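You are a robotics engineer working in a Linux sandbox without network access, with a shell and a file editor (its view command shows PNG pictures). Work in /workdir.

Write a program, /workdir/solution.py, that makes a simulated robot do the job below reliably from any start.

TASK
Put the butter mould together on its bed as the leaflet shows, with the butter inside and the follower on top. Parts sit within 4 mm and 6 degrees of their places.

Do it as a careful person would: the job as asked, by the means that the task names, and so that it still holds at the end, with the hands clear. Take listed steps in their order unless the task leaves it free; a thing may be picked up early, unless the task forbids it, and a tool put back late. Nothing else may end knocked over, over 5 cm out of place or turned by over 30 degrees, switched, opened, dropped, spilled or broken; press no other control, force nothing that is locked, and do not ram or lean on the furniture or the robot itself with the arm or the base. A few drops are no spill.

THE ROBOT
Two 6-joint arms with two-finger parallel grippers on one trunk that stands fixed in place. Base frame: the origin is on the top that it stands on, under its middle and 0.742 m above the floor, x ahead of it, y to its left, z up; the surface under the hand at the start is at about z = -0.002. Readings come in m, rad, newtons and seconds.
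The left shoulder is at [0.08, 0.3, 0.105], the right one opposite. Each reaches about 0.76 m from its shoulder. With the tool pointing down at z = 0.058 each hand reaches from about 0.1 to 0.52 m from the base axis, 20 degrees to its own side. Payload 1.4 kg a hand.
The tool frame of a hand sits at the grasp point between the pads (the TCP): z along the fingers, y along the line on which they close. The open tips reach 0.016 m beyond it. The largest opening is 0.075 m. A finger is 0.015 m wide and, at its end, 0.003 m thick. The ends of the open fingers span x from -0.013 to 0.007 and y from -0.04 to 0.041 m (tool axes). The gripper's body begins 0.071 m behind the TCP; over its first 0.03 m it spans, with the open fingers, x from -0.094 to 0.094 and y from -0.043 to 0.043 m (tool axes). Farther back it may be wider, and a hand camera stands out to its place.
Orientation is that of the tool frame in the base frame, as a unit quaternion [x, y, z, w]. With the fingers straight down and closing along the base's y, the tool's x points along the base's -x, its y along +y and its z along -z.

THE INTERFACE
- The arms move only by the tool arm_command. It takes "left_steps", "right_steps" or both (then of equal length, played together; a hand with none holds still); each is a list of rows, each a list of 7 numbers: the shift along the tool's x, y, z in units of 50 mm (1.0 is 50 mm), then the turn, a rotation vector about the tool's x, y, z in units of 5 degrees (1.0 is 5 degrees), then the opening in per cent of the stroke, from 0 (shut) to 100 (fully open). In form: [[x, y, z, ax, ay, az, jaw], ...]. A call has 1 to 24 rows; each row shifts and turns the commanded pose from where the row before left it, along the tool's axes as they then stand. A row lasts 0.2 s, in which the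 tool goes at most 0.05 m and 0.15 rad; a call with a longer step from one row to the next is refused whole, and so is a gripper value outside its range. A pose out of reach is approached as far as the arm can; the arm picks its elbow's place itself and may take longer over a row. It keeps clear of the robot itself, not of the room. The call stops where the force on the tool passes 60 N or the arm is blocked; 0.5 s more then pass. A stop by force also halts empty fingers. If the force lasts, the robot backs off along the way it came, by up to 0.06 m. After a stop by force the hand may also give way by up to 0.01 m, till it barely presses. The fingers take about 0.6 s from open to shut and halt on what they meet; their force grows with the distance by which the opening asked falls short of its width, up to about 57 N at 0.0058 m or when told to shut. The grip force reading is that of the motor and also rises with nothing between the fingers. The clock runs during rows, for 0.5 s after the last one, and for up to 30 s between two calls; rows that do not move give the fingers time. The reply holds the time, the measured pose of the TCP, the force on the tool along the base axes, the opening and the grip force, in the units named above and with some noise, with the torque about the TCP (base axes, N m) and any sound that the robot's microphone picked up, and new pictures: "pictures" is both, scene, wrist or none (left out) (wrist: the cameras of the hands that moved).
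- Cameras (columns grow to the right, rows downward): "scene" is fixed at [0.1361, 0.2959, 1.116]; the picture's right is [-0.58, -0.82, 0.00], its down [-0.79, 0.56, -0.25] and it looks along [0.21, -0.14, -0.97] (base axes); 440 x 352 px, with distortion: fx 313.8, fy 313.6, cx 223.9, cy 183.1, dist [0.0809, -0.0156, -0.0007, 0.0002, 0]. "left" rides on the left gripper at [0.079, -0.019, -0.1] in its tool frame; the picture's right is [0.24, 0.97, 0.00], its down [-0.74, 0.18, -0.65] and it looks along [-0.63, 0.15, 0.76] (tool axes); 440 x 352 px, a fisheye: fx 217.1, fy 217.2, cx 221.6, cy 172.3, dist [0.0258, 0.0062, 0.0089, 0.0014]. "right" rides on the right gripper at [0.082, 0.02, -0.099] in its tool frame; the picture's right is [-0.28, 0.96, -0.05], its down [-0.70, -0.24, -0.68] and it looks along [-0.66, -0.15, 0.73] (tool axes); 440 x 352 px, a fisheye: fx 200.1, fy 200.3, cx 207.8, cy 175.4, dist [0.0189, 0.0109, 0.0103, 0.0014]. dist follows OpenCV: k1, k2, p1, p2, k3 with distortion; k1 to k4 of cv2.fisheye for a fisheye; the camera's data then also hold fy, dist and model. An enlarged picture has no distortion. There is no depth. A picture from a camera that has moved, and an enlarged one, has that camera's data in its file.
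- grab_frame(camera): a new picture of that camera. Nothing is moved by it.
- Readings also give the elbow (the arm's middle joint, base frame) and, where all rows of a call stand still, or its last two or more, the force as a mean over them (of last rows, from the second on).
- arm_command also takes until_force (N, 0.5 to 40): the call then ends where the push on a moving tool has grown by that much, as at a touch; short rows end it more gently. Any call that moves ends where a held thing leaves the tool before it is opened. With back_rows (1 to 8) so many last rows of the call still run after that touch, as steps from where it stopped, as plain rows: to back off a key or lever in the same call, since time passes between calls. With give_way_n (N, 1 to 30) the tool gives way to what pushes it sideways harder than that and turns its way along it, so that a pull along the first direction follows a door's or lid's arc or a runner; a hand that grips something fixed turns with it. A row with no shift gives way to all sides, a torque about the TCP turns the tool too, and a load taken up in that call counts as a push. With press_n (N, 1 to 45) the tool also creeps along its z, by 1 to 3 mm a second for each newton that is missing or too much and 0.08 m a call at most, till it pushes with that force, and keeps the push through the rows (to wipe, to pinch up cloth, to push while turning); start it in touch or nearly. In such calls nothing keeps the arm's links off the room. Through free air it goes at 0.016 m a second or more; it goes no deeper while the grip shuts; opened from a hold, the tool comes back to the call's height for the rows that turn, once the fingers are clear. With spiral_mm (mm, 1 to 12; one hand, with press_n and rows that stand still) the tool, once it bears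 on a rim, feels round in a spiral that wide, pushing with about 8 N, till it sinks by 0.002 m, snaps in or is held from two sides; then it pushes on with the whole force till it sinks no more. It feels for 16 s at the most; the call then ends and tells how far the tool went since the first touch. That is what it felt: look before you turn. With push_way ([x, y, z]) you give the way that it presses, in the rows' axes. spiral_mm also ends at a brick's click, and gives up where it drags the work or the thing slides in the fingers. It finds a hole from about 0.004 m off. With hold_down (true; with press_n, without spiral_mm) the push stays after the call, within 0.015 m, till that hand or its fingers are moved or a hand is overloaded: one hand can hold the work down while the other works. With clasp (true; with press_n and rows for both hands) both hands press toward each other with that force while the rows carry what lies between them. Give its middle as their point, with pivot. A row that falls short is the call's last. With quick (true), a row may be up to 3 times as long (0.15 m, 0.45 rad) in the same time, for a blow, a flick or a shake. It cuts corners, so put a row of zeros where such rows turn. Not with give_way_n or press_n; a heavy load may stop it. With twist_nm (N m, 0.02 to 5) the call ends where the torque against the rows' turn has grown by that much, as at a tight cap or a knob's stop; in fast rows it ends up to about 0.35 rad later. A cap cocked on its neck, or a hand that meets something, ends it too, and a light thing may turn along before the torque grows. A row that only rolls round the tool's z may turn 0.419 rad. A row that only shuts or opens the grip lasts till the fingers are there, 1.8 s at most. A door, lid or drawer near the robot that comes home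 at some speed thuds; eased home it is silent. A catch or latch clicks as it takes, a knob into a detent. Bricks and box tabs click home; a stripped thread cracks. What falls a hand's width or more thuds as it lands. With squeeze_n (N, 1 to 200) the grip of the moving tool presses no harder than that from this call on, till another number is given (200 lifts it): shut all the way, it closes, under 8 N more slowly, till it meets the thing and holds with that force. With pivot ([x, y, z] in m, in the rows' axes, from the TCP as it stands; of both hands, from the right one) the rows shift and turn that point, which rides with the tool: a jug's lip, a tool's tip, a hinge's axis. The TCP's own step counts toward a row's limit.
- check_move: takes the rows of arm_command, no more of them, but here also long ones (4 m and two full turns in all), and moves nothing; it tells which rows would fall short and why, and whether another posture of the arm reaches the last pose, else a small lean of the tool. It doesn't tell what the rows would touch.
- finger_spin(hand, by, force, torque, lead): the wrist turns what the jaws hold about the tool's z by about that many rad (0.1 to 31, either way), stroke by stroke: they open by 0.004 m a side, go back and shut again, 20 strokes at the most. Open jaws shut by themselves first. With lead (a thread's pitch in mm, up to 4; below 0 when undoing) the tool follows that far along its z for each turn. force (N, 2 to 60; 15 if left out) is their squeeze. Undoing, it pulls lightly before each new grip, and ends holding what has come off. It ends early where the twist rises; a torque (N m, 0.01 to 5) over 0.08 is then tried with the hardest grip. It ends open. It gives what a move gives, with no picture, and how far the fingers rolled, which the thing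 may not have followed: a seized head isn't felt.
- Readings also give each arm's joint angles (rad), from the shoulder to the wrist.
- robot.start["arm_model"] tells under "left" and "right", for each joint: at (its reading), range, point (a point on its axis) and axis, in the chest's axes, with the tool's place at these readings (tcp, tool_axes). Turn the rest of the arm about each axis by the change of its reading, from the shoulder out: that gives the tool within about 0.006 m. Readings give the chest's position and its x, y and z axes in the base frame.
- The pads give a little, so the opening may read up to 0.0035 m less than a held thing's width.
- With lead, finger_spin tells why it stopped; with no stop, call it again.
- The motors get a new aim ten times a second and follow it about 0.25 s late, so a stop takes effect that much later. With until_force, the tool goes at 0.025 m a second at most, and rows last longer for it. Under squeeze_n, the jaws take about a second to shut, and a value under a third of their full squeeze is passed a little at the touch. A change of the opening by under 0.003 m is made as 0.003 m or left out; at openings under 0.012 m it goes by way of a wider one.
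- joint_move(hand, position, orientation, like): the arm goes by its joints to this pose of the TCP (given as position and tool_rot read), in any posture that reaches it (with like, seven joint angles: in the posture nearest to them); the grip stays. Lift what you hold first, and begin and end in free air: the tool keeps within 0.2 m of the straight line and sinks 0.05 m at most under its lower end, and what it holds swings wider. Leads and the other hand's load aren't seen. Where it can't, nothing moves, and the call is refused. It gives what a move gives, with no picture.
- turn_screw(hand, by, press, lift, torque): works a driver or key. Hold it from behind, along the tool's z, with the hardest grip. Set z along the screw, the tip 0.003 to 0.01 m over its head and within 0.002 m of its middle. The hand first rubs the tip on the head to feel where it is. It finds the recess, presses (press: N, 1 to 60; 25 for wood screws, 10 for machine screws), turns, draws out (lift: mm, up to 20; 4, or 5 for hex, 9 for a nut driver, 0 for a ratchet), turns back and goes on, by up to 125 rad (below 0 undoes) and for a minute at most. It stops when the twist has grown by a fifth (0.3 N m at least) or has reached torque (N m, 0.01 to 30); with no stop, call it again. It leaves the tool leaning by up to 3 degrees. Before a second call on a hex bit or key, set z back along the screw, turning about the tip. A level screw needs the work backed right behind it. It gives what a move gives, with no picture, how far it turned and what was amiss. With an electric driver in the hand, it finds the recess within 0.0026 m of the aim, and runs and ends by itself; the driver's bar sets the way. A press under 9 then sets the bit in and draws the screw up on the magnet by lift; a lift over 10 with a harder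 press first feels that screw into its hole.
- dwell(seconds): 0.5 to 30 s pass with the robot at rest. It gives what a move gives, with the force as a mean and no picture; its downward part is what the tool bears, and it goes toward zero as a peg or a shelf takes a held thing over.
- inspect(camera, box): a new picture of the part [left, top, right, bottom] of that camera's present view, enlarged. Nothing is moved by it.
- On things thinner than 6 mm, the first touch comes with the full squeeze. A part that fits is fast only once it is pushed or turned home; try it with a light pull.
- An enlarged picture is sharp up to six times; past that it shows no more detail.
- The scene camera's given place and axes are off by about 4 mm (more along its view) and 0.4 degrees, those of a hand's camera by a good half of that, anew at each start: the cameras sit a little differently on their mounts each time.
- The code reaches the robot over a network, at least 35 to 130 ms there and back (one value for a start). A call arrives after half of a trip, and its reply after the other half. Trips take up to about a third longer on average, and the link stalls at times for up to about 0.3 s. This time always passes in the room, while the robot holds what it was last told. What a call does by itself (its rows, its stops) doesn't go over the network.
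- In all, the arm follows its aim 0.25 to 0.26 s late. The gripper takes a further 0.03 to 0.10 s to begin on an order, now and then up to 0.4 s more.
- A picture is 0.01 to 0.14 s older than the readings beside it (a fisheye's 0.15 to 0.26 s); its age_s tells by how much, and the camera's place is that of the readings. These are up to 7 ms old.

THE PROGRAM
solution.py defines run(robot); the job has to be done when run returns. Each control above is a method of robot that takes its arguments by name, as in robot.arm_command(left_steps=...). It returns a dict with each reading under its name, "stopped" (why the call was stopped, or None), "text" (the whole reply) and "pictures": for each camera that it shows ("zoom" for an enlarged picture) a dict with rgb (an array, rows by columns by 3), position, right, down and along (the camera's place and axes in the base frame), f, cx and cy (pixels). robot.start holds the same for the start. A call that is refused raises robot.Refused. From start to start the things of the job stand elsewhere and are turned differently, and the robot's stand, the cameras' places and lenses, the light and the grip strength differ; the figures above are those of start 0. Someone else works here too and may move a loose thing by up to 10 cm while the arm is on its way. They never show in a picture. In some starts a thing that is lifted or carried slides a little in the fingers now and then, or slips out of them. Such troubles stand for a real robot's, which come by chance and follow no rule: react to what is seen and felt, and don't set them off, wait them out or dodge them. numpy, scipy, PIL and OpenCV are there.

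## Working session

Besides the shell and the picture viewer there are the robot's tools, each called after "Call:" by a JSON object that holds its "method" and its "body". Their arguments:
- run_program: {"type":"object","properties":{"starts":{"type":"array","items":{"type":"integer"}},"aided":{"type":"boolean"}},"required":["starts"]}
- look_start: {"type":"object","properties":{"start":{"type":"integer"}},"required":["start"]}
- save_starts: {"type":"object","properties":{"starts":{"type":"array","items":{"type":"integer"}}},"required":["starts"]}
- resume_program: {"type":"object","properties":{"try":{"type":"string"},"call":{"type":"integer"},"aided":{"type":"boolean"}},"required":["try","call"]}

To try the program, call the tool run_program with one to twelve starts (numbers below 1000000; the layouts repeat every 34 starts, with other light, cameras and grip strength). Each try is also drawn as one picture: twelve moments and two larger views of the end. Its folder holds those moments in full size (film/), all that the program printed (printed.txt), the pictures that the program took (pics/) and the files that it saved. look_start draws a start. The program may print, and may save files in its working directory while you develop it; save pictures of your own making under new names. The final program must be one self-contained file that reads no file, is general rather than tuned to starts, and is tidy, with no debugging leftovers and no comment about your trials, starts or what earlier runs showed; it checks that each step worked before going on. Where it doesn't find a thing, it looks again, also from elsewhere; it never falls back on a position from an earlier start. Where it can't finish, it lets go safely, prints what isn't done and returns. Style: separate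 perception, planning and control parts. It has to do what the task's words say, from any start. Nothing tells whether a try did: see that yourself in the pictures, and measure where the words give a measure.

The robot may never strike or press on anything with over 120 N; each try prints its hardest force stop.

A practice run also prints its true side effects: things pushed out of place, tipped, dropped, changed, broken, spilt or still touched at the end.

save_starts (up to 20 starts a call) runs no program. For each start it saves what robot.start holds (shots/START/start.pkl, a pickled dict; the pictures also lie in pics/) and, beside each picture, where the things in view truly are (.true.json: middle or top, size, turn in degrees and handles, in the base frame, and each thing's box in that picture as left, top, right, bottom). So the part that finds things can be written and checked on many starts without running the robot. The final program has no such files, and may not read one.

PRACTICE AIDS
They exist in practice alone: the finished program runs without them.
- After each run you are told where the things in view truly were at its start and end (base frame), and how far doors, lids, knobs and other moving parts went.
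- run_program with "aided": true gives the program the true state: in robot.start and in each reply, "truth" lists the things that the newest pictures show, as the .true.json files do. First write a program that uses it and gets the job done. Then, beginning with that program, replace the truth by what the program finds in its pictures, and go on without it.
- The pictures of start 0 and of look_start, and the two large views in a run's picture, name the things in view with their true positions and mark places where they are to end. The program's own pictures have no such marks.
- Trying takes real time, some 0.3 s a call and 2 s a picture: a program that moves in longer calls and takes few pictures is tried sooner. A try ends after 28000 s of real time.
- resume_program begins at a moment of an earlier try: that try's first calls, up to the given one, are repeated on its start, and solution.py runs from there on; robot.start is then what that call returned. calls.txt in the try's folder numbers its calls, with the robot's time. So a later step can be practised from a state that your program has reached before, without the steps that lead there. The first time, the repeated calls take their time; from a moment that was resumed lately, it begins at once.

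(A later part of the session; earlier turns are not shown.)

```bash
cd /workdir && cat src/e_search.py
```

```text
def suits_table(tints):
    return 2.5 - 0.5 * norm(tints / TINT_SPREADS[TABLE]) ** 2


def likeness(tints, hue, ground=None):
    """From 1 for a tint, counted from the table's, that suits the hue, to -1 for one that does not.

    ground tells how well each tint suits what would be seen otherwise; by default that is the table.
    """
    ground = suits_table(tints) if ground is None else ground
    return np.tanh(0.6 * (hue.suits(tints) - np.maximum(ground, -4.5))).astype(np.float32)


class TopView:
    """A picture laid flat on the table's plane, in which things are sought by colour and silhouette."""

    STEP = 1.25 * MM

    def __init__(self, picture, level, low, high):
        self.picture, self.level, self.low, self.eye = picture, level, np.array(low, float), picture.eye
        cells = np.ceil((np.array(high) - low) / (4 * self.STEP)).astype(int)
        grid = np.stack(np.meshgrid(*(low[i] + (np.arange(cells[i]) + 0.5) * 4 * self.STEP for i in (0, 1)), level),
                        -1)[:, :, 0]
        pixels = picture.project(grid)
        shown = picture.shows(pixels)
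        shown[shown] = cast(picture.robot, self.eye, grid[shown] - self.eye)[0] < 1
        self.shown = np.kron(shown, np.ones((4, 4), bool))
        self.tints = in_batches(lambda rows: tint(picture.colours(rows)), 64,
                                cv2.resize(np.float32(pixels), None, fx=4, fy=4))
        picture.table = self.commonest(self.tints[2::4, 2::4][shown])
        self.tints -= picture.table

    @staticmethod
    def commonest(tints):
        middle = np.median(tints, 0) if len(tints) else np.zeros(3)
        for _ in range(12):
            weights = np.exp(-0.5 * (((tints - middle) / (0.3, 0.1, 0.06)) ** 2).sum(1))
            middle = (weights @ tints + 1e-9 * middle) / (weights.sum() + 1e-9)
        return middle

    def bare(self, points):
        """The share of bare table round each point."""
        plain = (in_batches(lambda rows: norm((rows + (0.12, 0, 0)) / (0.38, 0.16, 0.09)) < 1, 64, self.tints)
                 & self.shown)
        return sample(np.pad(cv2.blur(np.float32(plain), (12, 12)), 1), (points - self.low) / self.STEP + 0.5)

    def paint(self, canvas, body, value, low, step):
        for hull in body.shape.hulls:
            rays = apply(body.world, hull) - self.eye
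            drop = self.level - self.eye[2]
            flat = self.eye[:2] + rays[:, :2] * (drop / np.minimum(rays[:, 2:], 0.1 * drop))
            cv2.fillConvexPoly(canvas, cv2.convexHull(np.int32(((flat - low) / step - 0.5) * 8)), value, shift=3)

    def guesses(self, bodies, known, count):
        """The likeliest poses of bodies[0], on which the other bodies ride, as (score, pose)."""
        first, shape = bodies[0], bodies[0].shape
        coarse = int(np.clip(np.sort(np.ptp(shape.corners, axis=0))[1] / (17 * self.STEP), 1, 8))
        step, corner = coarse * self.STEP, self.low - (coarse - 1) * self.STEP / 2
        free = self.shown[::coarse, ::coarse].astype(np.uint8)
        for body in known:
            self.paint(free, body, 0, corner, step)
        free = cv2.erode(free, np.ones((3, 3), np.uint8), iterations=2 // coarse)
        maps = {material: likeness(self.tints[::coarse, ::coarse], Hue(material)) * free
                for material in {body.shape.materials[0] for body in bodies}}
        blobs = cv2.morphologyEx(np.uint8(np.max(list(maps.values()), 0) > 0),
                                 cv2.MORPH_OPEN, np.ones((3, 3), np.uint8))
        reach = int(shape.radius / step) + 2
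        density = cv2.blur(blobs.astype(np.float32), (reach, reach)) * blobs
        saved, found = first.local, []
        for _ in range(25):
            _, most, _, seed = cv2.minMaxLoc(density)
            if most < 0.1:
                break
            cv2.circle(density, seed, int(1.5 * reach), 0, -1)
            spot = np.append(corner + (np.array(seed) + 0.5) * step, self.level)
            found += self.match(bodies, spot, seed, maps, reach, step)
        first.local = saved
        return sorted(found, key=lambda guess: -guess[0])[:count]

    def match(self, bodies, spot, seed, maps, reach, step):
        """Slides the silhouette, in many headings, round a seed; gives the best two."""
        bodies[0].local = shift(*spot)
        top = max(apply(body.world, body.shape.corners)[:, 2].max() for body in bodies) - self.level
        smear = (spot - self.eye)[:2] * top / max(self.eye[2] - self.level - top, 0.3 * top) / 2
        smear = np.rint(np.clip(smear / step, -2 * reach, 2 * reach))
        size, slack = 2 * (reach + np.abs(smear).astype(int)) + 11, int(1.8 * reach)
        start = np.array(seed) + smear - size // 2 - slack
        windows = {material: cv2.warpAffine(values, np.column_stack([np.eye(2), -start]), tuple(size + 2 * slack))
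                   for material, values in maps.items()}
        found = []
        for angle in np.arange(0, 360, 12) * DEG:
            bodies[0].local = shift(*spot) @ turn(z=angle)
            canvas = np.zeros(size[::-1], np.uint8)
            for body in bodies:
                self.paint(canvas, body, int(body.shape.materials[0]), spot[:2] + (smear - size / 2) * step, step)
            rim = (cv2.dilate(canvas, np.ones((7, 7), np.uint8)) > 0) & (canvas == 0)
            scores = sum(cv2.matchTemplate(window, np.float32(0.65 * (canvas == material) / max((canvas > 0).sum(), 1)
                                                              - 0.35 * rim / max(rim.sum(), 1) / len(windows)),
                                           cv2.TM_CCORR)
                         for material, window in windows.items())
            _, score, _, at = cv2.minMaxLoc(scores)
            found.append((score, shift(*((np.array(at) - slack) * step)) @ bodies[0].local))
        best = max(range(len(found)), key=lambda i: found[i][0])
        other = max((found[(best + k) % len(found)] for k in range(4, len(found) - 3)), key=lambda guess: guess[0])
        return [found[best], other]


class Clues:
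    """Coarse maps of a picture: how near the known things are, and the colours and edges that they leave over."""

    TIMES, DIRECTIONS = 3, 12

    def __init__(self, picture, bodies):
        self.picture, self.lens, self.bodies = picture, picture.reduced(self.TIMES), bodies
        size, block = tuple(self.lens.size), np.ones((3, 3), np.uint8)
        self.rays = self.lens.rays(np.stack(np.meshgrid(*(np.arange(0.5, n, 2) for n in size)), -1))
        self.near = np.where(self.lens.valid, cv2.dilate(self.nearness(picture.robot), block, iterations=2), 999)
        self.tints = in_batches(lambda rows: np.float16(tint(rows / np.float32(256)) - picture.table),
                                64, picture.smooth)
        self.ground = picture.ground = in_batches(suits_table, 64, self.tints)
        xx, xy, yy = self.slope_products(picture.smooth)
        strength, angle = np.hypot(xx - yy, 2 * xy) ** 0.5, np.arctan2(2 * xy, xx - yy) / 2
        merit = np.clip(strength - 0.008, 0, None) / (strength + 0.025)
        edges = (cv2.GaussianBlur(cv2.dilate(merit * np.sin(angle - k * np.pi / self.DIRECTIONS) ** 16, block),
                                  (0, 0), 0.8)
                 for k in range(self.DIRECTIONS))
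        self.edges = np.array([np.float16(layer - cv2.blur(layer, (15, 15)) / 2 - 0.08) for layer in edges])
        self.noted, self.colour = [], None

    def slope_products(self, image):
        """The means, in each coarse cell, of the products xx, xy and yy of the tint's slopes."""
        def products(rows):
            strip = np.float32(image[np.clip(np.arange(rows[0] - 4, rows[-1] + 5), 0, len(image) - 1)]) / 256
            level = cv2.blur(strip, (9, 9)) + 10
            dx, dy = ((cv2.Sobel(strip, -1, *way) / 8 / level)[4:-4] @ TINT_AXES.T for way in ((1, 0), (0, 1)))
            fine = np.stack([(a * b).sum(2) for a, b in ((dx, dx), (dx, dy), (dy, dy))], -1)
            return cv2.resize(fine, None, fx=1 / self.TIMES, fy=1 / self.TIMES, interpolation=cv2.INTER_AREA)

        return np.moveaxis(in_batches(products, 32 * self.TIMES, np.arange(len(image))), 2, 0)

    def nearness(self, bodies):
        near = cast(bodies, self.lens.eye, self.rays.reshape(-1, 3))[0].reshape(self.rays.shape[:2])
        return cv2.resize(np.float32(near), tuple(self.lens.size), interpolation=cv2.INTER_NEAREST)

    def direction(self, along):
        return np.rint(np.arctan2(along[..., 1], along[..., 0]) / np.pi * self.DIRECTIONS).astype(int) % self.DIRECTIONS

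    def discount(self, body):
        """Takes note of a thing that hides others, and whose own colour and edges are no clues."""
        near, block = self.nearness([body]), np.ones((5, 5), np.uint8)
        own = cv2.resize(cv2.dilate(np.uint8(near > self.near), block), tuple(self.picture.size)) > 0
        self.near = np.maximum(self.near, near)
        self.noted.append(body)
        if own.any():
            tints = np.float32(self.tints[own])
            suits = 0.0 if body.kind == "leaflet" else body.shape.hue.suits(tints, np.median(tints, 0))
            self.ground[own] = np.maximum(self.ground[own], suits)
            outline, drawn = Outline(self.lens, [body], self.bodies, 2.0), np.zeros(self.edges.shape, bool)
            drawn[(self.direction(outline.along), *np.rint(outline.pixels.T[::-1]).astype(int))] = True
            drawn = ndimage.maximum_filter(drawn, (3, 7, 7), mode="wrap")
            self.edges[drawn] = np.minimum(self.edges[drawn], 0.03)

    def tune(self, shape, distance):
        """Gets ready for a shape; patches of its colour that are far too long for it do not count."""
        for body in sorted([body for body in self.bodies if body not in self.noted], key=lambda body: -body.centre[2]):
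            self.discount(body)
        like = in_batches(lambda tints, ground: likeness(np.float32(tints), shape.hue, ground),
                          64, self.tints, self.ground)
        self.colour = cv2.resize(np.maximum(like, like / 2), tuple(self.lens.size), interpolation=cv2.INTER_AREA)
        _, labels, boxes, _ = cv2.connectedComponentsWithStats(cv2.erode(np.uint8(self.colour > 0),
                                                                         np.ones((3, 3), np.uint8)))
        huge = np.uint8(norm(boxes[:, 2:4]) * distance / self.lens.focal[0] > 2 * shape.radius
                        + 0.16)[labels] * (labels > 0)
        self.colour[cv2.dilate(huge, np.ones((5, 5), np.uint8)) > 0] = 0

    def find(self, points):
        """The points' pixels, the same as indices to the maps, and whether they are in sight."""
        pixels = self.lens.project(points)
        at = tuple(np.clip(np.rint(pixels[..., i]), 0, self.lens.size[i] - 1).astype(int) for i in (1, 0))
        return pixels, at, (norm(points - self.lens.eye) - 5 * MM) * self.near[at] < 1

    def scores(self, shape, poses):
        """How much of the picture a shape would account for at each of many poses."""
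        ways, sizes, points = shape.aspects()
        aspect = (np.einsum("nj,nji->ni", self.lens.eye - poses[:, :3, 3], poses[:, :3, :3]) @ ways.T).argmax(1)
        pixels, (rows, columns), seen = self.find(points[aspect] @ poses[:, None, :3, :3].swapaxes(2, 3)
                                                  + poses[:, None, None, :3, 3])
        fill = self.colour[rows[:, 0], columns[:, 0]] * seen[:, 0]
        outline = self.edges[self.direction(pixels[:, 2] - pixels[:, 1]), rows[:, 1], columns[:, 1]] * seen[:, 1]
        return fill.mean(1) * sizes[aspect] + 2.5 * outline.mean(1, np.float32) * sizes[aspect] ** 0.5


class Relief:
    """The heights of the table and of all that is known to be on it."""

    STEP, LOW, CELLS = 2.5 * MM, np.array([-0.3, -0.9]), (560, 720)

    def __init__(self, bodies, level):
        self.heights = np.full(self.CELLS, level, np.float32)
        for body in bodies:
            points = apply(body.world, dots(body.shape, 1.5 * self.STEP, 1 if abs(body.world[2, 2]) > 0.95 else None))
            np.maximum.at(self.heights, self.cells(points), points[:, 2])
        self.heights = ndimage.minimum_filter(ndimage.maximum_filter(self.heights, 3), 5)

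    def cells(self, points):
        return tuple(np.clip((points[..., i] - self.LOW[i]) / self.STEP, 0, self.CELLS[i] - 1).astype(int)
                     for i in (0, 1))

    def under(self, points):
        return self.heights[self.cells(points)]

    def hover(self, points, poses):
        """How far each pose could sink till one of its points touches."""
        def drops(some):
            placed = points @ some[:, :3, :3].swapaxes(1, 2) + some[:, None, :3, 3]
            return (placed[..., 2] - self.under(placed)).min(1)

        return in_batches(drops, 500, poses)

    def settle(self, shape, poses, random):
        """Lets the poses sink onto what is under them, and tip where that is uneven."""
        points = dots(shape)
        poses[:, 2, 3] -= self.hover(points, poses)
        high = np.flatnonzero((points @ poses[:, 2, :3].T + poses[:, 2, 3]).min(0) > self.heights[0, 0] + 2 * MM)
        for width in np.geomspace(0.2, 0.04, 14) if len(high) else ():
            tipped = jiggled(poses[high], shape.centre, random, 0, (width, width, 0))
            tipped[:, 2, 3] -= self.hover(points, tipped)
            lower = (tipped - poses[high])[:, 2] @ (*shape.centre, 1) < 0
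            poses[high[lower]] = tipped[lower]
        return poses


def jiggled(poses, centre, random, shifts, turns):
    """The poses shifted, and turned about one of their points, by chance amounts along the world's axes."""
    out = poses.copy()
    out[:, :3, :3] = Rotation.from_rotvec(random.normal(size=(len(poses), 3)) * turns).as_matrix() @ poses[:, :3, :3]
    out[:, :3, 3] += (poses - out)[:, :3, :3] @ centre + random.normal(size=(len(poses), 3)) * shifts
    return out


def dragnet(shape, rests, clues, relief, places, random, count=8):
    """Breeds poses of a shape, resting anyhow near any of the places, that suit all the pictures at once."""
    places = np.column_stack([places, relief.under(places)
                              + random.uniform(0.2, 1, len(places)) * np.ptp(shape.corners, axis=0).min()])
    colour = sum(clue.colour[at] * seen for clue in clues for _, at, seen in [clue.find(places)])
    weights = np.clip(colour, 0, 1.5) ** 2 + 1e-6
    patch = np.unique(np.floor(places[:, :2] / 0.1) @ (1, 100), return_inverse=True)[1]
    weights /= np.sqrt(np.bincount(patch, weights)[patch] + 5)
    seeds = places[np.append(random.choice(len(places), 9000, p=weights / weights.sum()), np.arange(5000))]
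    poses, points = np.array(rests)[random.integers(len(rests), size=len(seeds))], dots(shape)
    poses[:, :3] = axis_turns(2, random.uniform(0, 2 * np.pi, len(seeds))) @ poses[:, :3]
    poses[:, :3, 3] = seeds - np.einsum("nij,nj->ni", poses[:, :3, :3], random.choice(points, (len(seeds), 3)).mean(1))
    fresh, poses, scores = relief.settle(shape, poses, random), poses[:0], np.zeros(0)
    for width, kept in zip(np.geomspace(1, 0.2, 12), np.geomspace(300, count, 12).round().astype(int)):
        afloat = np.maximum(np.abs(relief.hover(points, fresh)) / MM - 3, 0) * 0.06
        merits = in_batches(lambda some: sum(clue.scores(shape, some) for clue in clues), 300, fresh)
        poses, scores = np.vstack([poses, fresh]), np.append(scores, merits - afloat)
        order = np.argsort(-scores)[:2500]
        spans = np.einsum("nij,j,nkj->nik", poses[order, :3, :3], points.std(0), poses[order, :3, :3]).reshape(-1, 9)
        marks = np.hstack([poses[order, :3] @ (*shape.centre, 1),
                           poses[order, :3, :3] @ (shape.corners.mean(0) - shape.centre), spans])
        free, best = np.ones(len(order), bool), []
        while free.any() and len(best) < kept:
            best.append(order[free.argmax()])
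            free &= norm((marks - marks[free.argmax()]) * np.repeat((0.3 + 0.5 * width, 1, 1), (3, 3, 9))) > 0.01
        poses, scores, litter = poses[best], scores[best], 1500 // kept + 5
        reach = width * random.random((litter * len(poses), 1))
        fresh = jiggled(np.repeat(poses, litter, 0), shape.centre, random, reach * (0.008, 0.008, 0.003),
                        reach * (0.6, 0.6, 1) * 0.012 / shape.radius)
    return list(zip(scores, poses))


def colour_match(picture, body, others):
    """How well the body's colour fills its silhouette and no more (-1 to 1), the share of it that shows, and the tints there."""
    pixels = picture.project(apply(body.world, body.shape.corners))
    size = np.ptp(pixels, axis=0)
    step = max(np.sqrt(size.prod()) / 50, 1.0)
    grid = np.stack(np.meshgrid(*(pixels[:, i].min() + np.arange(-4, size[i] / step + 5) * step for i in (0, 1))), -1)
    rays = picture.rays(grid.reshape(-1, 2))
    own, (near, _, which) = cast([body], picture.eye, rays)[0], cast(others + picture.robot, picture.eye, rays)
    inside, shown = (own > 0).reshape(grid.shape[:2]), picture.shows(grid)
    seen = (own > near).reshape(inside.shape) & shown
    rim = ndimage.binary_dilation(inside, iterations=4) & ~ndimage.binary_dilation(inside) & shown
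    rim, unsure = rim & (which < 0).reshape(inside.shape), 0.3 * (rim & (which >= 0).reshape(inside.shape)).sum()
    tints = tint(picture.colours(grid)) - picture.table
    like = likeness(tints, body.shape.hue, None if picture.ground is None else sample(picture.ground, grid))
    if body.kind == "butter" and picture.ground is not None and norm(picture.eye - body.centre) > 0.22:      # unlike wood, it is plain
        heights = (picture.eye[2] + rays[:, 2] / np.maximum(own, 0.01)).reshape(inside.shape)
        top = ndimage.binary_erosion(seen & (heights > body.centre[2] + 0.018), iterations=3)
        if top.sum() > 30 and tints[top, 0].std() > 0.07:
            like[seen] = -1
    score = (0.6 * like[seen].sum() / (seen.sum() + 1)
             - 0.4 * (like[rim].sum() - 0.5 * unsure) / (rim.sum() + unsure + 1))
    return score, seen.sum() / (inside.sum() + 1), tints[seen]


class Calibration:
    """Learns where one hand truly is when its motors give a certain reading.

    The error, a twist of the tool, is linear in unknown joint offsets, sags and a misplaced foot.
    What these leave over is taken to be alike in like postures: a Gaussian process.
    """

    MASSES = np.array([1.2, 0.6, 0.4, 0.6])                 # kg at elbow, wrist pitch, wrist yaw and palm
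    SAG = np.array([0, 0.45, 0.75, 4.8, 8.9, 4]) * DEG      # of each joint, under a kilogram on a lever of a metre
    FOOT_SHIFT = np.array([4 * MM, 0, 0, 0, -0.85 * DEG, 0])
    OFFSET = np.array([1.4, 0.6, 0.7, 3, 2, 2.8]) * DEG
    PLAY = np.array([2.2, 0.6, 0.8, 1.0, 1.3, 1.7]) / 1000

    def __init__(self, kin):
        self.kin, self.lessons = kin, {}
        self.digest()

    def features(self, read, load):
        """The usual error at a reading, and a row for each of its numbers.

        A row holds the posture and then the weights of the unknowns: twelve that belong to this
        posture alone, twelve that like postures share, and the rest, which hold everywhere.
        """
        q = self.kin.solve(read)
        jacobian, points = self.kin.jacobian(q), self.kin.chain(q + 1e-4 * np.eye(7, 6))
        heights = np.column_stack([points[0][:, 1:, 2], (points[1] @ (-0.044, 0, -0.09, 1))[:, 2]]) @ self.MASSES
        own_sag = jacobian * self.SAG * (heights[6] - heights[:6]) / 1e-4
        load_sag = -jacobian * self.SAG * (load * read[2, :3] @ jacobian[:3])
        foot = carry(inverse(read) @ shift(*self.kin.foot))
        stretch = np.append((read[:3, 3] - self.kin.foot) @ read[:3, :3], (0, 0, 0))
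        rows = np.column_stack([np.tile(q, (6, 1)),
                                jacobian * self.PLAY, np.sqrt(spread(0.2, 0.05)),
                                jacobian * 0.15 * DEG, np.sqrt(spread(0.5, 0.1)),
                                jacobian * self.OFFSET, 0.45 * own_sag, 1.5 * load_sag, 0.006 * stretch,
                                foot @ np.sqrt(spread((11, 6, 4), (0.25, 0.5, 1))), np.sqrt(spread(1.1, 0.25))])
        return (own_sag + load_sag).sum(1) + foot @ self.FOOT_SHIFT, rows

    @staticmethod
    def kernel(a, b):
        apart = cdist(a[:, :6], b[:, :6])
        shares = ((apart == 0, slice(6, 18)), (np.exp(-apart / 0.8), slice(18, 30)), (1, slice(30, None)))
        return sum(share * (a[:, some] @ b[:, some].T) for share, some in shares)

    def digest(self):
        if self.lessons:
            table = np.concatenate(list(self.lessons.values()))
            self.rows, values = table[:, :-1], table[:, -1]
            self.inverse = np.linalg.inv(self.kernel(self.rows, self.rows) + np.eye(len(table)))
            self.pulls = self.inverse @ values
            self.kin.offsets = self.pulls @ self.rows[:, 30:36] * self.OFFSET

    def error(self, read, load):
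        """The expected twist from the reading to the true pose, and its covariance."""
        usual, rows = self.features(read, load)
        if not self.lessons:
            return usual, self.kernel(rows, rows)
        links = self.kernel(rows, self.rows)
        return usual + links @ self.pulls, self.kernel(rows, rows) - links @ self.inverse @ links.T

    def learn(self, stance, expected, prior):
        """Takes in the pose and covariance that a fit has given a stance, less the ones that it began with."""
        root = np.linalg.inv(np.linalg.cholesky(prior))
        left, axes = np.linalg.eigh(root @ stance.doubt @ root.T)
        left, axes = np.maximum(left[left < 0.9], 1e-5), axes.T[left < 0.9] @ root
        axes = np.sqrt(1 / left - 1)[:, None] * axes
        usual, rows = self.features(stance.read, stance.load)
        before, after = (twist_between(stance.read, tool) for tool in (expected, stance.local))
        lesson = np.column_stack([rows[:len(axes), :6], axes @ rows[:, 6:],
                                  axes @ (before - usual) + axes @ (after - before) / (1 - left)])
        self.lessons[stance] = np.vstack([self.lessons.pop(stance, lesson[:0]), lesson])
        self.digest()
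        self.weed()

    def forget(self, stance):
        if self.lessons.pop(stance, None) is not None:
            self.digest()

    def weed(self):
        """Forgets an earlier lesson that is far at odds with all the others."""
        bounds = np.cumsum([0, *map(len, self.lessons.values())])[:-1]
        odds = [self.pulls[a:b] @ np.linalg.solve(self.inverse[a:b, a:b], self.pulls[a:b])
                for a, b in zip(bounds, bounds[1:])]
        if max(odds, default=0) > 20:
            debug("WEED", np.argmax(odds), len(odds), max(odds))
            self.forget(list(self.lessons)[np.argmax(odds)])
```

```bash
cd /workdir && sed -n 1,330p src/f_scene.py
```

```text
class Stance(Frame):
    """The true tool pose of an arm at one reading, with the camera and the solids that ride on it."""

    def __init__(self, limb, read, opening):
        super().__init__()
        self.limb, self.read, self.opening, self.load = limb, read, opening, limb.load
        self.expect()
        figure = limb.figure
        self.camera = Frame(figure.mount, self)
        links = inverse(self.local) @ figure.link_poses(figure.kin.solve(self.local))
        self.solids = [Body("robot", shape, shift(y=sign * opening / 2), self) for sign, shape in figure.gloves.items()]
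        self.solids += [Body("robot", shape, where, self)
                        for shape, where in zip([figure.PALM, *figure.LINKS], [None, *links])]
        self.bracket = [Body("robot", figure.CAMERA, None, self.camera), Body("robot", figure.stalk, None, self)]

    def expect(self):
        """Goes back to the pose that is to be expected from what the other stances have shown."""
        self.limb.calibration.forget(self)
        error, self.doubt = self.limb.calibration.error(self.read, self.load)
        self.local = nudged(self.read, error)


class Limb:
    """What is known of one arm."""

    def __init__(self, hand, start):
        self.hand, self.held, self.load, self.width, self.stance = hand, None, 0.0, 0.0, None
        self.figure = Figure(hand, inverse(self.reading(start)) @ Picture.placed(start["pictures"][hand]))
        self.kin, self.calibration = self.figure.kin, Calibration(self.figure.kin)
        self.setbacks = []      # the postures in which steps have failed
        self.update(start)

    def reading(self, reply):
        return pose(Rotation.from_quat(reply[self.hand + "_tool_rot"]).as_matrix(), reply[self.hand + "_position"])

    def update(self, reply):
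        read, opening, old = self.reading(reply), reply[self.hand + "_grip_width"], self.stance
        if (not old or abs(opening - old.opening) > MM
                or norm(twist_between(old.read, read) * (1, 1, 1, 0.07, 0.07, 0.07)) > 0.4 * MM):
            self.stance = Stance(self, read, opening)
        if self.held:
            self.held.parent = self.stance

    @property
    def tool(self):
        return self.stance.local

    @property
    def posture(self):
        return self.kin.solve(self.tool)

    @property
    def cargo(self):
        """Points of the held part in the tool's frame."""
        return apply(self.held.local, dots(self.held.shape)) if self.held else None

    def take(self, part):
        part.attach(self.stance)
        self.held, self.load, self.width = part, Kit.MASSES[part.kind] * (part.shape.mm / MM) ** 3, self.stance.opening

    def still_holds(self):
        return self.stance.opening > max(0.35 * self.width, 2.5 * MM)

    def let_go(self):
        if self.held:
            self.held.attach(None)
        self.held, self.load = None, 0.0

    def reading_for(self, tool):
        """What the motors will read when the tool is truly at this pose."""
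        read = tool
        for _ in range(3):
            read = tool @ inverse(nudged(np.eye(4), self.calibration.error(read, self.load)[0]))
        return read


class Cameras:
    """Takes pictures and gives each its place."""

    def __init__(self, robot, limbs):
        self.robot, self.limbs, self.stand = robot, limbs, robot_stand()
        self.fixed = Frame(Picture.placed(robot.start["pictures"]["scene"]))
        self.fixed.doubt = spread((3, 3, 6), 0.35)
        self.lenses = {name: Picture(data, None) for name, data in robot.start["pictures"].items()}

    def frame(self, name):
        return self.fixed if name == "scene" else self.limbs[name].stance.camera

    def solids(self, name):
        return self.stand + [solid for limb in self.limbs.values()
                             for solid in limb.stance.solids + limb.stance.bracket * (limb.hand != name)]

    def lens(self, name):
        """A picture that serves to tell where things would show."""
        self.lenses[name].frame = self.frame(name)
        return self.lenses[name]

    def whole(self, name):
        return Picture(self.robot.grab_frame(camera=name)["pictures"][name], self.frame(name), self.solids(name))

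    def part(self, name, low, high):
        size = self.lenses[name].size
        box = [int(v) for v in (*np.clip(low, 0, size - 30), *np.clip(high, 30, size))]
        try:
            return Picture(self.robot.inspect(camera=name, box=box)["pictures"]["zoom"],
                           self.frame(name), self.solids(name))
        except self.robot.Refused:
            debug("REFUSED", name, box)
            return self.whole(name)

    def close_up(self, name, points):
        pixels = self.lens(name).project(points)
        middle, half = (pixels.min(0) + pixels.max(0)) / 2, np.clip(np.ptp(pixels, axis=0) / 2 + 8, 32, 110)
        return self.part(name, middle - half, middle + half)

    def close_ups(self, points):
        """A close-up from each camera that has some of the points in sight."""
        pictures = []
        for name in self.lenses:
            lens = self.lens(name)
            shown = lens.shows(lens.project(points))
            if (shown & (cast(self.solids(name), lens.eye, points - lens.eye)[0] < 1)).mean() > 0.15:
                pictures.append(self.close_up(name, points[shown]))
        return pictures

    def mosaic(self, name, points, zoom=3):
        """The whole view, enlarged, and pieced together from sharp parts where it shows the points."""
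        data = self.robot.grab_frame(camera=name)["pictures"][name]
        lens, rgb = self.lens(name), cv2.resize(data["rgb"], None, fx=zoom, fy=zoom, interpolation=cv2.INTER_CUBIC)
        pixels = lens.project(points)
        pixels = np.vstack([pixels[lens.shows(pixels)], lens.middle])
        low, high = np.maximum(pixels.min(0) - 8, 0), np.minimum(pixels.max(0) + 8, lens.size)
        counts = np.ceil((high - low) * zoom / lens.size).astype(int)
        for cell in np.ndindex(*counts):
            a, b = (np.rint(low + (high - low) * (np.array(cell) + k) / counts).astype(int) for k in (0, 1))
            if ((pixels >= a) & (pixels < b)).all(1).sum() < 4:
                continue
            tile = self.part(name, a - 3, b + 3)
            grid = np.stack(np.meshgrid(np.arange(a[0], b[0]), np.arange(a[1], b[1])), -1)
            source = cv2.resize(tile.project(lens.eye + lens.rays(grid)), None, fx=zoom, fy=zoom)
            blurred, sharp = rgb[a[1] * zoom:b[1] * zoom, a[0] * zoom:b[0] * zoom], sample(tile.rgb, source)
            good = tile.shows(source) & np.kron(lens.shows(grid), np.ones((zoom, zoom), bool))
            if good.any():
                blurred[good] = np.clip(sharp[good] * (blurred[good].mean(0) / (sharp[good].mean(0) + 0.01)), 0, 255)
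        larger = {key: data[key] * zoom for key in ("f", "fy", "cx", "cy") if key in data}
        return Picture(dict(data, rgb=rgb, **larger), self.frame(name), self.solids(name))

    def measure_mount(self, name):
        """Finds a hand camera's true place from where it sees its own fingers."""
        stance, figure = self.limbs[name].stance, self.limbs[name].figure
        fingers = [Body("finger", shape, shift(y=sign * stance.opening / 2), stance)
                   for sign, shape in figure.fingers.items()]
        picture = self.close_up(name, np.concatenate([apply(finger.world, finger.shape.corners) for finger in fingers]))
        picture.robot = []
        fit = Fit([picture], fingers, [], {stance.camera: spread((1.5, 1.5, 3), 0.12)}).search().refine()
        if fit.support()[0] < 0.35:
            fit.undo()
        figure.mount = stance.camera.local


def level_doubt(body, shifts, turns):
    """The covariance of a body's pose from deviations of its middle along and about the world's axes."""
    into = carry(inverse(body.world) @ shift(*body.centre))
    return into @ spread(shifts, turns) @ into.T


def area(centre, radius, level):
    """A grid of points on and above a round patch of the table."""
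    steps = np.linspace(-radius, radius, 27)
    return np.array([(centre[0] + x, centre[1] + y, level + z)
                     for x in steps for y in steps for z in (0, 0.06) if np.hypot(x, y) <= radius])


class Scene:
    """Where everything is. The world frame is the base frame, pinned to the bolted-down bed."""

    WORK_MIDDLE, WORK_RADIUS = np.array([0.33, 0.0]), 0.62
    CELL = 0.01
    LOOSE = ("butter", "follower", "block", "bar", "bar", "pin", "pin")

    def __init__(self, cameras):
        self.cameras, self.level = cameras, -0.004
        self.kit, self.bed, self.holder, self.bodies = Kit(1.0), None, None, []
        self.cells = np.stack(np.meshgrid(np.arange(-10, 90), np.arange(-70, 70)), -1) * self.CELL
        self.bare = np.zeros(self.cells.shape[:2], np.float32)
        self.interest = np.zeros(self.bare.shape)       # how likely it is that something missing lies there
        self.region = np.zeros(self.bare.shape)         # the same before any look
        self.lost, self.facings, self.random = [], {}, np.random.default_rng(0)

    def of_kind(self, kind):
        return [body for body in self.bodies if body.kind == kind]

    def top_view(self, picture, centre=WORK_MIDDLE, radius=WORK_RADIUS):
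        return TopView(picture, self.level, np.maximum(centre[:2] - radius, (-0.12, -1)), centre[:2] + radius)

    def is_bare(self, points):
        """Tells for each point whether a camera has seen the bare table under it."""
        return sample(self.bare, (points[..., :2] - self.cells[0, 0]) / self.CELL) > 0.6

    def sight_bed(self, picture):
        """The pose, as seen in one picture, of a bed of standard size."""
        bed, best = self.kit.body("bed"), (0.3, None, None)
        for _, guess in self.top_view(picture).guesses([bed], [], 4):
            for degrees in (0, 180):
                bed.local = guess @ self.kit.at(degrees=degrees)
                sight = np.append(apply(inverse(bed.local), picture.eye), (0, 0, 0)) * 0.045
                fit = Fit([picture], [bed], [], {bed: spread(6, (2, 2, 4)) + np.outer(sight, sight)})
                support, count = fit.search(1000).search().refine().support()
                if count > 150 and support > best[0]:
                    best = support, bed.local, fit.covariance(bed)
        return best

    def find_bed(self, pictures):
        """Finds the bed's place and the kit's size, and by the bed the cameras' true places."""
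        sights = [(picture, *self.sight_bed(picture)) for picture in pictures]
        sights = sorted([sight for sight in sights if sight[2] is not None], key=lambda sight: -sight[1])
        if not sights:
            return False
        first = sights[0][2]
        sights = [sight for sight in sights if norm(twist_between(first, sight[2]) * (5, 5, 0, 5, 5, 5)) < 1]

        def placed(values):
            return shift(*values[:2], values[2] + 22 * MM * values[4]) @ turn(z=values[3])

        def scaled(picture, seen, scale):
            return pose(seen[:3, :3], picture.eye + scale * (seen[:3, 3] - picture.eye))

        def misfit(values):
            out = [(values[2] - self.level) / 0.005, (values[4] - 1) / 0.05]
            for picture, _, seen, doubt in sights:
                mover = picture.mover
                into = carry(inverse(seen) @ mover.world)
                root = np.linalg.cholesky(into @ mover.doubt @ into.T + 4 * doubt)
                out += list(np.linalg.solve(root, twist_between(placed(values), scaled(picture, seen, values[4]))))
            return out

        values = optimize.least_squares(misfit, [*first[:2, 3], self.level, heading(first), 1.0],
                                        loss="soft_l1", f_scale=2).x
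        self.level, self.kit = values[2], Kit(values[4])
        self.bed = self.kit.body("bed", placed(values))
        self.bodies.append(self.bed)
        away = (self.cells - values[:2]) @ self.bed.local[:2, :2] - (0, 0.04)
        self.interest, self.region = (np.exp(-((away / size) ** 4).sum(-1)) for size in ((0.48, 0.3), (0.55, 0.36)))
        self.region *= self.region > 0.15
        for picture, _, seen, _ in sights:
            self.register(picture, self.bed.local @ inverse(scaled(picture, seen, values[4])) @ picture.mover.local)
        return True

    def aim(self, picture, marks, guess=None):
        """A camera's place as known things show it, and the doubt of its expected place, which is larger if that is far off."""
        mover, options = picture.mover, []
        guess = mover.local if guess is None else guess
        if isinstance(mover, Stance):
            mover.expect()
        for doubt in (mover.doubt, 3 * mover.doubt + spread(4, 0.5)) if marks else ():
            fit = Fit([picture], marks, self.bodies, {mover: 2 * doubt})
            mover.local = guess
            support = fit.resume().search(1200).search().refine().support()[0]
            options.append((support if options else max(support + 0.05, 0.33), mover.local, doubt))
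            anchored = self.bed in marks and fit.support(self.bed)[1] > 60
            fit.undo()
            if not anchored:
                break
        debug("aim", *[(option[0], md(twist_between(mover.local, option[1]))) for option in options if option[0] >= options[0][0]])
        return max(options, key=lambda option: option[0], default=(0, mover.local, mover.doubt))[1:]

    def register(self, picture, guess=None):
        """Corrects a camera's place by the things whose places are known."""
        mover, (guess, doubt) = picture.mover, self.aim(picture, self.marks(), guess)
        fit = Fit([picture], self.marks(), self.bodies, {mover: doubt})
        mover.local = guess
        support, count = fit.resume().refine().support()
        if support < 0.25 or count < 60:
            fit.undo()
            return False
        self.trust(fit, mover)
        return True

    def marks(self):
        return [body for body in self.bodies if body.kind != "leaflet" and not isinstance(body.parent, Stance)]

    @staticmethod
    def trust(fit, mover):
        mover.doubt = fit.covariance(mover)
        if isinstance(mover, Stance):
            index = fit.frames.index(mover)
            mover.limb.calibration.learn(mover, fit.first[index], fit.priors[index])

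    def find_holder(self, pictures):
        holder = self.kit.body("holder")
        boards = [self.kit.body(kind, where, holder) for kind, where in self.kit.in_holder()]
        guesses = [(*guess, [picture]) for picture in pictures
                   for guess in self.top_view(picture, self.bed.centre, 0.55).guesses([holder] + boards,
                                                                                      self.bodies, 8)]
        if self.weigh([holder] + boards, [guess[1:] for guess in guesses if guess[0] > 0.3], pictures):
            self.holder = holder
            for board in boards:
                board.attach(None)
                board.doubt = spread((2, 1.5, 1), (1, 0.5, 1))

    def find_leaflet(self, pictures):
        """Breeds places, headings and sizes of the card till it is white inside and not white around."""
        across, along = np.array([-40, -14, -5, 5, 14, 40, 110]), np.linspace(-0.9, 0.9, 7)
        spots = [(sign * (210 - d), 153 + 153 * t, d) for sign in (-1, 1) for d in across for t in along]
        spots += [(210 * t, 153 + sign * (153 - d), d) for sign in (-1, 1) for d in across for t in along]
        x, up, inside = np.array(spots).T
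        points = np.column_stack([x, np.where(up > 0, 0.5, 1) * up, 0.866 * np.maximum(up, 0)]) * MM
        maps = []
        for picture in pictures:
            small = picture.reduced(3)
            coarse = np.stack(np.meshgrid(*(np.arange(1.5, n, 4) for n in small.size)), -1)
            free = cast(small.robot + self.bodies, small.eye, small.rays(coarse.reshape(-1, 2)))[2] < 0
            free = cv2.resize(np.float32(free).reshape(coarse.shape[:2]), tuple(small.size)) * small.valid
            white = (tint(small.rgb) - picture.table) @ (1, -0.8, 0)
            white = np.tanh(4 * white / np.clip(np.percentile(white, 98), 0.25, 0.7) - 2)
            maps.append((small, np.float32(white * free)))

        def scores(trials):
            turned = np.einsum("nij,pj->npi", axis_turns(2, trials[:, 2]), points) * trials[:, 3, None, None]
            placed = turned + np.column_stack([trials[:, :2], np.full(len(trials), self.level)])[:, None]
            whites = sum(sample(white, small.project(placed)) for small, white in maps)
            return whites @ np.where(inside > 0, 1, -0.7) / len(points) - 3 * (trials[:, 3] - 1) ** 2

        random = np.random.default_rng(0)
        middle = np.array([*self.bed.centre[:2], heading(self.bed.local), 1.0])
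        trials = middle + random.uniform(-1, 1, (4000, 4)) * (0.75, 0.75, 0.7, 0.07)
        for width in np.geomspace(1.2, 0.05, 20):
            trials = trials[np.argsort(-in_batches(scores, 250, trials))[:30]]
```

```bash
cd /workdir && sed -n 331,600p src/f_scene.py
```

```text
            steps = random.normal(size=(450, 4)) * (0.04, 0.04, 0.15, 0.04) * width
            trials = np.vstack([trials, np.repeat(trials, 15, 0) + steps])
        x, y, angle, scale = trials[0]
        debug("found", "leaflet", scores(trials[:1]), scale)
        if scores(trials[:1])[0] > 0.15:
            self.bodies.append(leaflet(scale, shift(x, y, self.level) @ turn(z=angle)))

    def evidence(self, picture, group, doubt):
        """Fits a group to one picture and tells how much speaks for it there, or against it if below zero."""
        support, count = Fit([picture], group, self.bodies, {group[0]: doubt}).search().refine().support()
        colour, share, _ = colour_match(picture, group[0], self.bodies + group[1:])
        debug("ev", support, count, colour, share)
        return (support + colour - 0.8 - 2 * max(0.27 - support, 0)) * min(count / 60, 1) * share

    def weigh(self, group, guesses, pictures):
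        """Tries poses of group[0], on which the others ride, and adds them to the scene if one is borne out.

        Each guess comes with the pictures to which it is fitted first.
        """
        body, best, tried = group[0], (0.1, None, None), []
        tilt = dict(holder=1, pin=8).get(body.kind, 4)
        for guess, sources in guesses:
            body.local = guess
            doubt = level_doubt(body, (5, 5, tilt / 2), (tilt, tilt, 7))
            support, count = Fit(sources, group, self.bodies, {body: doubt}).search().refine().support()
            where, worth = body.local, 0
            if support < 0.15 or any(norm(twist_between(old, where) * (20, 20, 20, 1, 1, 1)) < 0.05 for old in tried):
                continue
            tried.append(where)
            for picture in pictures:
                worth += max(self.evidence(picture, group, doubt / len(sources)), -0.3)
                body.local = where
            strayed = [norm((old.centre - body.centre)[:2]) for old in self.lost if old.kind == body.kind]
            if strayed:      # it is likely to be near by, and perhaps on other things, where colour tells little
                worth += 6 * min(support - 0.29, 0.14) * min(count / 400, 1) - 0.6 * min(min(strayed) / 0.4, 1) ** 2
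            elif body.kind in self.LOOSE:
                worth -= 8 * self.buried(body)
            if body.kind == "follower" and lean(where) > 150 * DEG:      # its knob hardly shows against its plate
                worth /= 2
            debug("seek", body.kind, support, count, worth, body.centre / MM)
            if worth > 0.1 and worth + support > best[0]:
                best = worth + support, where, doubt
        if best[1] is None:
            return False
        debug("found", body.kind, best[0])
        body.local, body.doubt = best[1], best[2] / 2
        self.bodies += group
        return True

    def seek(self, kind, clues):
        """Looks all over for one thing, and most of all round the place where one like it was lost."""
        body, random = self.kit.body(kind), self.random
        before = [old for old in self.lost if old.kind == kind]
        cells = random.choice(self.cells.reshape(-1, 2), 100000, p=(self.region / self.region.sum()).ravel())
        places = np.vstack([old.centre[:2] + random.normal(size=(8000, 2)) * 0.055 for old in before[-1:]] + [cells])
        places += random.uniform(-0.005, 0.005, places.shape)
        relief, rests = Relief(self.marks() + self.cameras.stand[:3], self.level), self.kit.rests(kind, bool(before))
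        for clue in clues:
            clue.tune(body.shape, clue.lens.eye[2] - self.level - 0.05)
        found = dragnet(body.shape, rests[:1] * 2 + rests, clues, relief,
                        places[bool(before) | (relief.under(places) < self.level + MM)], random)
        debug("net", kind, *["%.2f" % score + fmt(apply(where, body.shape.centre) / MM) for score, where in found[:4]])
        guesses = [where for score, where in found if score > max(0.5 * found[0][0], 0.25)]
        if before:
            known = [old.local for old in before] + [self.bed.local @ seat for seat in self.kit.seats().get(kind, [])]
            guesses += [where for where in known
                        if all(norm(apply(where, body.shape.centre) - other.centre) > 0.01 for other in self.bodies)]
        pictures = [clue.picture for clue in clues]
        if self.weigh([body], [(guess, pictures) for guess in guesses], pictures) and before:
            self.lost.remove(min(before, key=lambda old: norm(old.centre - body.centre)))

    def lose(self, body):
        """Forgets where a thing is; it will be sought first round its last place."""
        debug("LOST", body.kind, body.world)
        self.bodies.remove(body)
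        self.lost.append(body)
        self.interest += 5 * np.exp(-(norm(self.cells - body.centre[:2]) / 0.14) ** 2)

    def blind_spots(self):
        """Points of the table on which something missing may lie, and weights that tell how likely that is."""
        points = np.pad(self.cells.reshape(-1, 2), ((0, 0), (0, 1)), constant_values=self.level + 0.008)
        weights = self.interest * (gaps_between(self.bodies + self.cameras.stand, points) > 0).reshape(self.bare.shape)
        weights = (weights ** 2 / (ndimage.uniform_filter(weights, 9) + 1e-9)).ravel()
        chosen, counts = np.unique(np.searchsorted(np.cumsum(weights), np.arange(0.5, 200) / 200 * weights.sum()),
                                   return_counts=True)
        return points[chosen], counts.astype(float)

    def note(self, picture, bare):
        """Keeps track of where the table has been seen, and how closely."""
        points = np.pad(self.cells, ((0, 0), (0, 0), (0, 1)), constant_values=self.level + 0.008)
        rays = points - picture.eye
        hidden = cast(self.bodies + picture.robot, picture.eye, rays.reshape(-1, 3))[0].reshape(bare.shape) > 1
        closeness = np.minimum(0.3 / norm(rays), 1) ** 2 * picture.shows(picture.project(points))
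        self.interest *= 1 - np.maximum(0.7 * bare ** 3, np.where(hidden, 0.25, 0.8) * closeness)
        self.bare = np.maximum(self.bare, bare)

    def missing(self):
        found = [body.kind for body in self.bodies]
        wanted = ("bed", "holder", "leaflet") + ("side", "side", "end", "end") * bool(self.holder) + self.LOOSE
        return [kind for i, kind in enumerate(wanted) if wanted[:i + 1].count(kind) > found.count(kind)]

    def survey(self, pictures):
        """Looks in the pictures for all that has not been found yet."""
        if not self.bed and not self.find_bed(pictures):
            return
        placed = [picture for picture in pictures if self.register(picture)]
        if not self.holder:
            self.find_holder(placed)
            placed = [picture for picture in pictures if picture in placed or self.register(picture)]
        placed = [picture for picture in pictures if picture in placed or np.trace(picture.mover.doubt) < 1e-3]
        bare = {picture: self.top_view(picture, self.bed.centre, 0.55).bare(self.cells) for picture in placed}
        if "leaflet" in self.missing() and placed:
            self.find_leaflet(placed)
        sought, falls = ([kind for kind in self.missing() if kind in Kit.MASSES and placed],
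                         self.lost[-1:] * bool(placed))
        clues = [Clues(picture, self.bodies) for picture in placed if sought]
        for kind in sought:
            self.seek(kind, clues)
        for fallen in falls:
            self.muster(fallen.centre, placed)
        for picture in placed:
            self.note(picture, bare[picture])

    def muster(self, place, pictures):
        """Checks on the loose things round a place where something has fallen."""
        for mark in [mark for mark in self.marks()
                     if norm((mark.centre - place)[:2]) < 0.25 < 2 * norm(mark.centre - self.bed.centre)]:
            fit = Fit(pictures, [mark], self.bodies, {mark: level_doubt(mark, 1.5, 1)}).refine()
            support, count = fit.support()
            fit.undo()
            debug("muster", mark.kind, support, count)
            if (support < 0.27 and count > 150 and not self.follow(mark, pictures)
                    and support < 0.14 and mark is not self.holder):
                self.lose(mark)

    def balance(self, picture):
        """Finds the table's tint in a picture."""
        pixels = np.stack(np.meshgrid(*(np.linspace(0, n, 30) for n in picture.size)), -1).reshape(-1, 2)
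        pixels = pixels[picture.shows(pixels)]
        near = norm(picture.on_level(pixels, self.level) - self.bed.centre) < 0.55
        pixels = pixels[near & (cast(self.bodies + picture.robot, picture.eye, picture.rays(pixels))[2] < 0)]
        picture.table = TopView.commonest(tint(picture.colours(pixels)))
        return picture

    def locate(self, body, limb, doubt, site=None):
        """Measures a thing, lying or held, against the hand and a site; False if it is not about there."""
        if body.kind == "butter":
            body.shape = (self.kit.pinched_butter if body.parent and abs(body.local[1, 1]) > 0.7
                          else self.kit.shapes["butter"])
        points = body.shape.corners + np.sign(body.shape.corners - body.shape.centre) * 6 * MM
        points = np.concatenate([apply(where, points) for where in (body.world, site) if where is not None])
        pictures = [self.balance(self.cameras.whole(limb.hand))] + self.cameras.close_ups(points)
        debug_save("look", (self, body, limb, doubt, pictures), self.kit)
        found = self.measure(body, limb, doubt, pictures)
        if self.reconsider(body, pictures):
            found = self.measure(body, limb, level_doubt(body, 2, 2), pictures)
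        joined = any(gaps_between([body], end.centre[None])[0] < 0.04 for end in self.of_kind("end"))
        if found and body.kind == "side" and site is None and not joined:
            self.face(body, pictures)
        return found

    def measure(self, body, limb, doubt, pictures):
        stance, wide, held = limb.stance, pictures[0], body is limb.held
        marks = sorted([mark for mark in self.marks() if mark is not body],
                       key=lambda mark: norm(mark.centre - body.centre) - mark.shape.radius)
        marks = [mark for mark in marks if wide.shows(wide.project(apply(mark.world, mark.shape.corners))).any()][:7]
        sighted, prior = self.aim(wide, marks + [body] * (not held))
        free = {picture.mover: picture.mover.doubt + spread(0.3, 0.02) for picture in pictures}
        free.update({mark: mark.doubt for mark in marks if mark is not self.bed})
        free.update({stance: prior, body: doubt})
        fit = Fit(pictures, [body] + marks, self.bodies, free)
        stance.local = sighted
        Fit(pictures, [body], self.bodies, {body: doubt}).search(800).search()
        fit.resume().refine((3.0, 2.0, 1.0))
        strays = [mark for mark in marks
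                  if mark is not self.bed and fit.support(mark)[0] < 0.24 and fit.support(mark)[1] > 50]
        debug("marks", *["%s:%.2f/%d" % (m.kind[:3], *fit.support(m)) for m in marks])
        if strays:
            fit.bodies = [other for other in fit.bodies if other not in strays]
            fit.refine((3.0, 1.0))
        support, count = fit.support(body)
        colour, share, tints = colour_match(wide, body, [other for other in self.bodies if other is not body])
        debug("look", body.kind, "held" * held, len(pictures), support, count, colour, share, "all", fit.support()[0], "body", md(twist_between(fit.first[fit.frames.index(body)], body.local)), "hand", md(twist_between(fit.first[fit.frames.index(stance)], stance.local)))
        if count < 25 or support + 0.5 * share * min(colour - 0.2, 0) < 0.23 or not held and self.buried(body) > 0.5:
            fit.undo()
            return False
        if support > 0.33 and share > 0.6:
            body.shape.hue.learn(tints)
        for frame, first in zip(fit.frames, fit.first):
            if frame is stance or frame is body.parent:
                self.trust(fit, frame)
            elif frame is body or frame in fit.bodies and fit.support(frame)[1] > 80:
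                frame.doubt, frame.misses = fit.covariance(frame) + level_doubt(frame, 0.4, 0.2), 0
            else:
                frame.local = first
        for mark in strays:
            self.follow(mark, pictures)
        return True

    def buried(self, body):
        """The share of a thing that seems to lie inside the table or other things."""
        points = apply(body.world, dots(body.shape, 0.006))
        inside = gaps_between([mark for mark in self.marks() if mark is not body], points) < -3 * MM
        return np.mean(inside | (points[:, 2] < self.level - 6 * MM))

    def follow(self, mark, pictures):
        """Finds a thing again that has shifted a little, or else counts it as missed."""
        if self.reconsider(mark, pictures):
            return True
        doubt = level_doubt(mark, (8, 8, 1), (1, 1, 6)) + spread(0, (10 * (mark.kind in ("side", "end")), 0, 0))
        fit = Fit(pictures, [mark], self.bodies, {mark: doubt}).search(800).search().refine()
        support, count = fit.support()
        debug("follow", mark.kind, support, count, md(twist_between(fit.first[0], mark.local)))
        if support > 0.38 and count > 80:
            mark.doubt, mark.misses = level_doubt(mark, 2, 1), 0
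        else:
            fit.undo()
            mark.misses += 1
        return mark.misses == 0

    def reconsider(self, body, pictures):
        """Tries the poses for which a thing is easily mistaken; True if one of them fits better.

        A bar that slides along its mortises looks much the same, and so does a pin that swings about its head.
        """
        first, fits = body.local, []
        if body.kind == "bar" and not body.parent and body.centre[2] > self.bed.local[2, 3] + 0.02:
            rivals, spreads = [first @ shift(x * MM) for x in range(-40, 41, 5) if x], (1.5, 0.7)
        elif body.kind == "pin" and not body.parent and lean(first) > 30 * DEG:
            flat = self.kit.rests("pin")[0][:3, :3]
            rivals, spreads = [pose(about @ flat, first[:3, 3])
                               for about in axis_turns(2, np.arange(0, 360, 30) * DEG)], (4, (4, 4, 12))
        else:
            return False
        for where in [first] + rivals:
            body.local = where
            support, count = Fit(pictures, [body], self.bodies,
                                 {body: level_doubt(body, *spreads)}).search().refine().support()
            fits.append((support * (count > 80), body.local) if fits
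                        else (max(support + 0.05 * (body.kind == "bar"), 0.35), first))
            if fits[0][0] > 0.5:
                break
        body.local = max(fits, key=lambda fit: fit[0])[1]
        debug("reconsider", body.kind, [fit[0] for fit in fits], body.local is not first)
        return body.local is not first

    def face(self, side, pictures):
        """Gathers evidence of which way round a long side is; only its housings and mortises tell."""
        first, options, fits = side.local, [], []
        for flip in self.kit.flips("side"):
            side.local = first @ flip
            support, count = Fit(pictures, [side], self.bodies, {side: level_doubt(side, 1, 0.5)}).refine().support()
            options.append(side.local if options else first)
            fits.append((support, count))
        supports, counts = np.transpose(fits)
        votes = (0.7 * self.facings.get(side, np.array([20.0, 0, 0, 0]))
                 + (supports - 0.2) * counts * (supports.max() > 0.35))
        debug("face", votes)
        side.local, self.facings[side] = options[votes.argmax()], votes[np.arange(4) ^ votes.argmax()]
```

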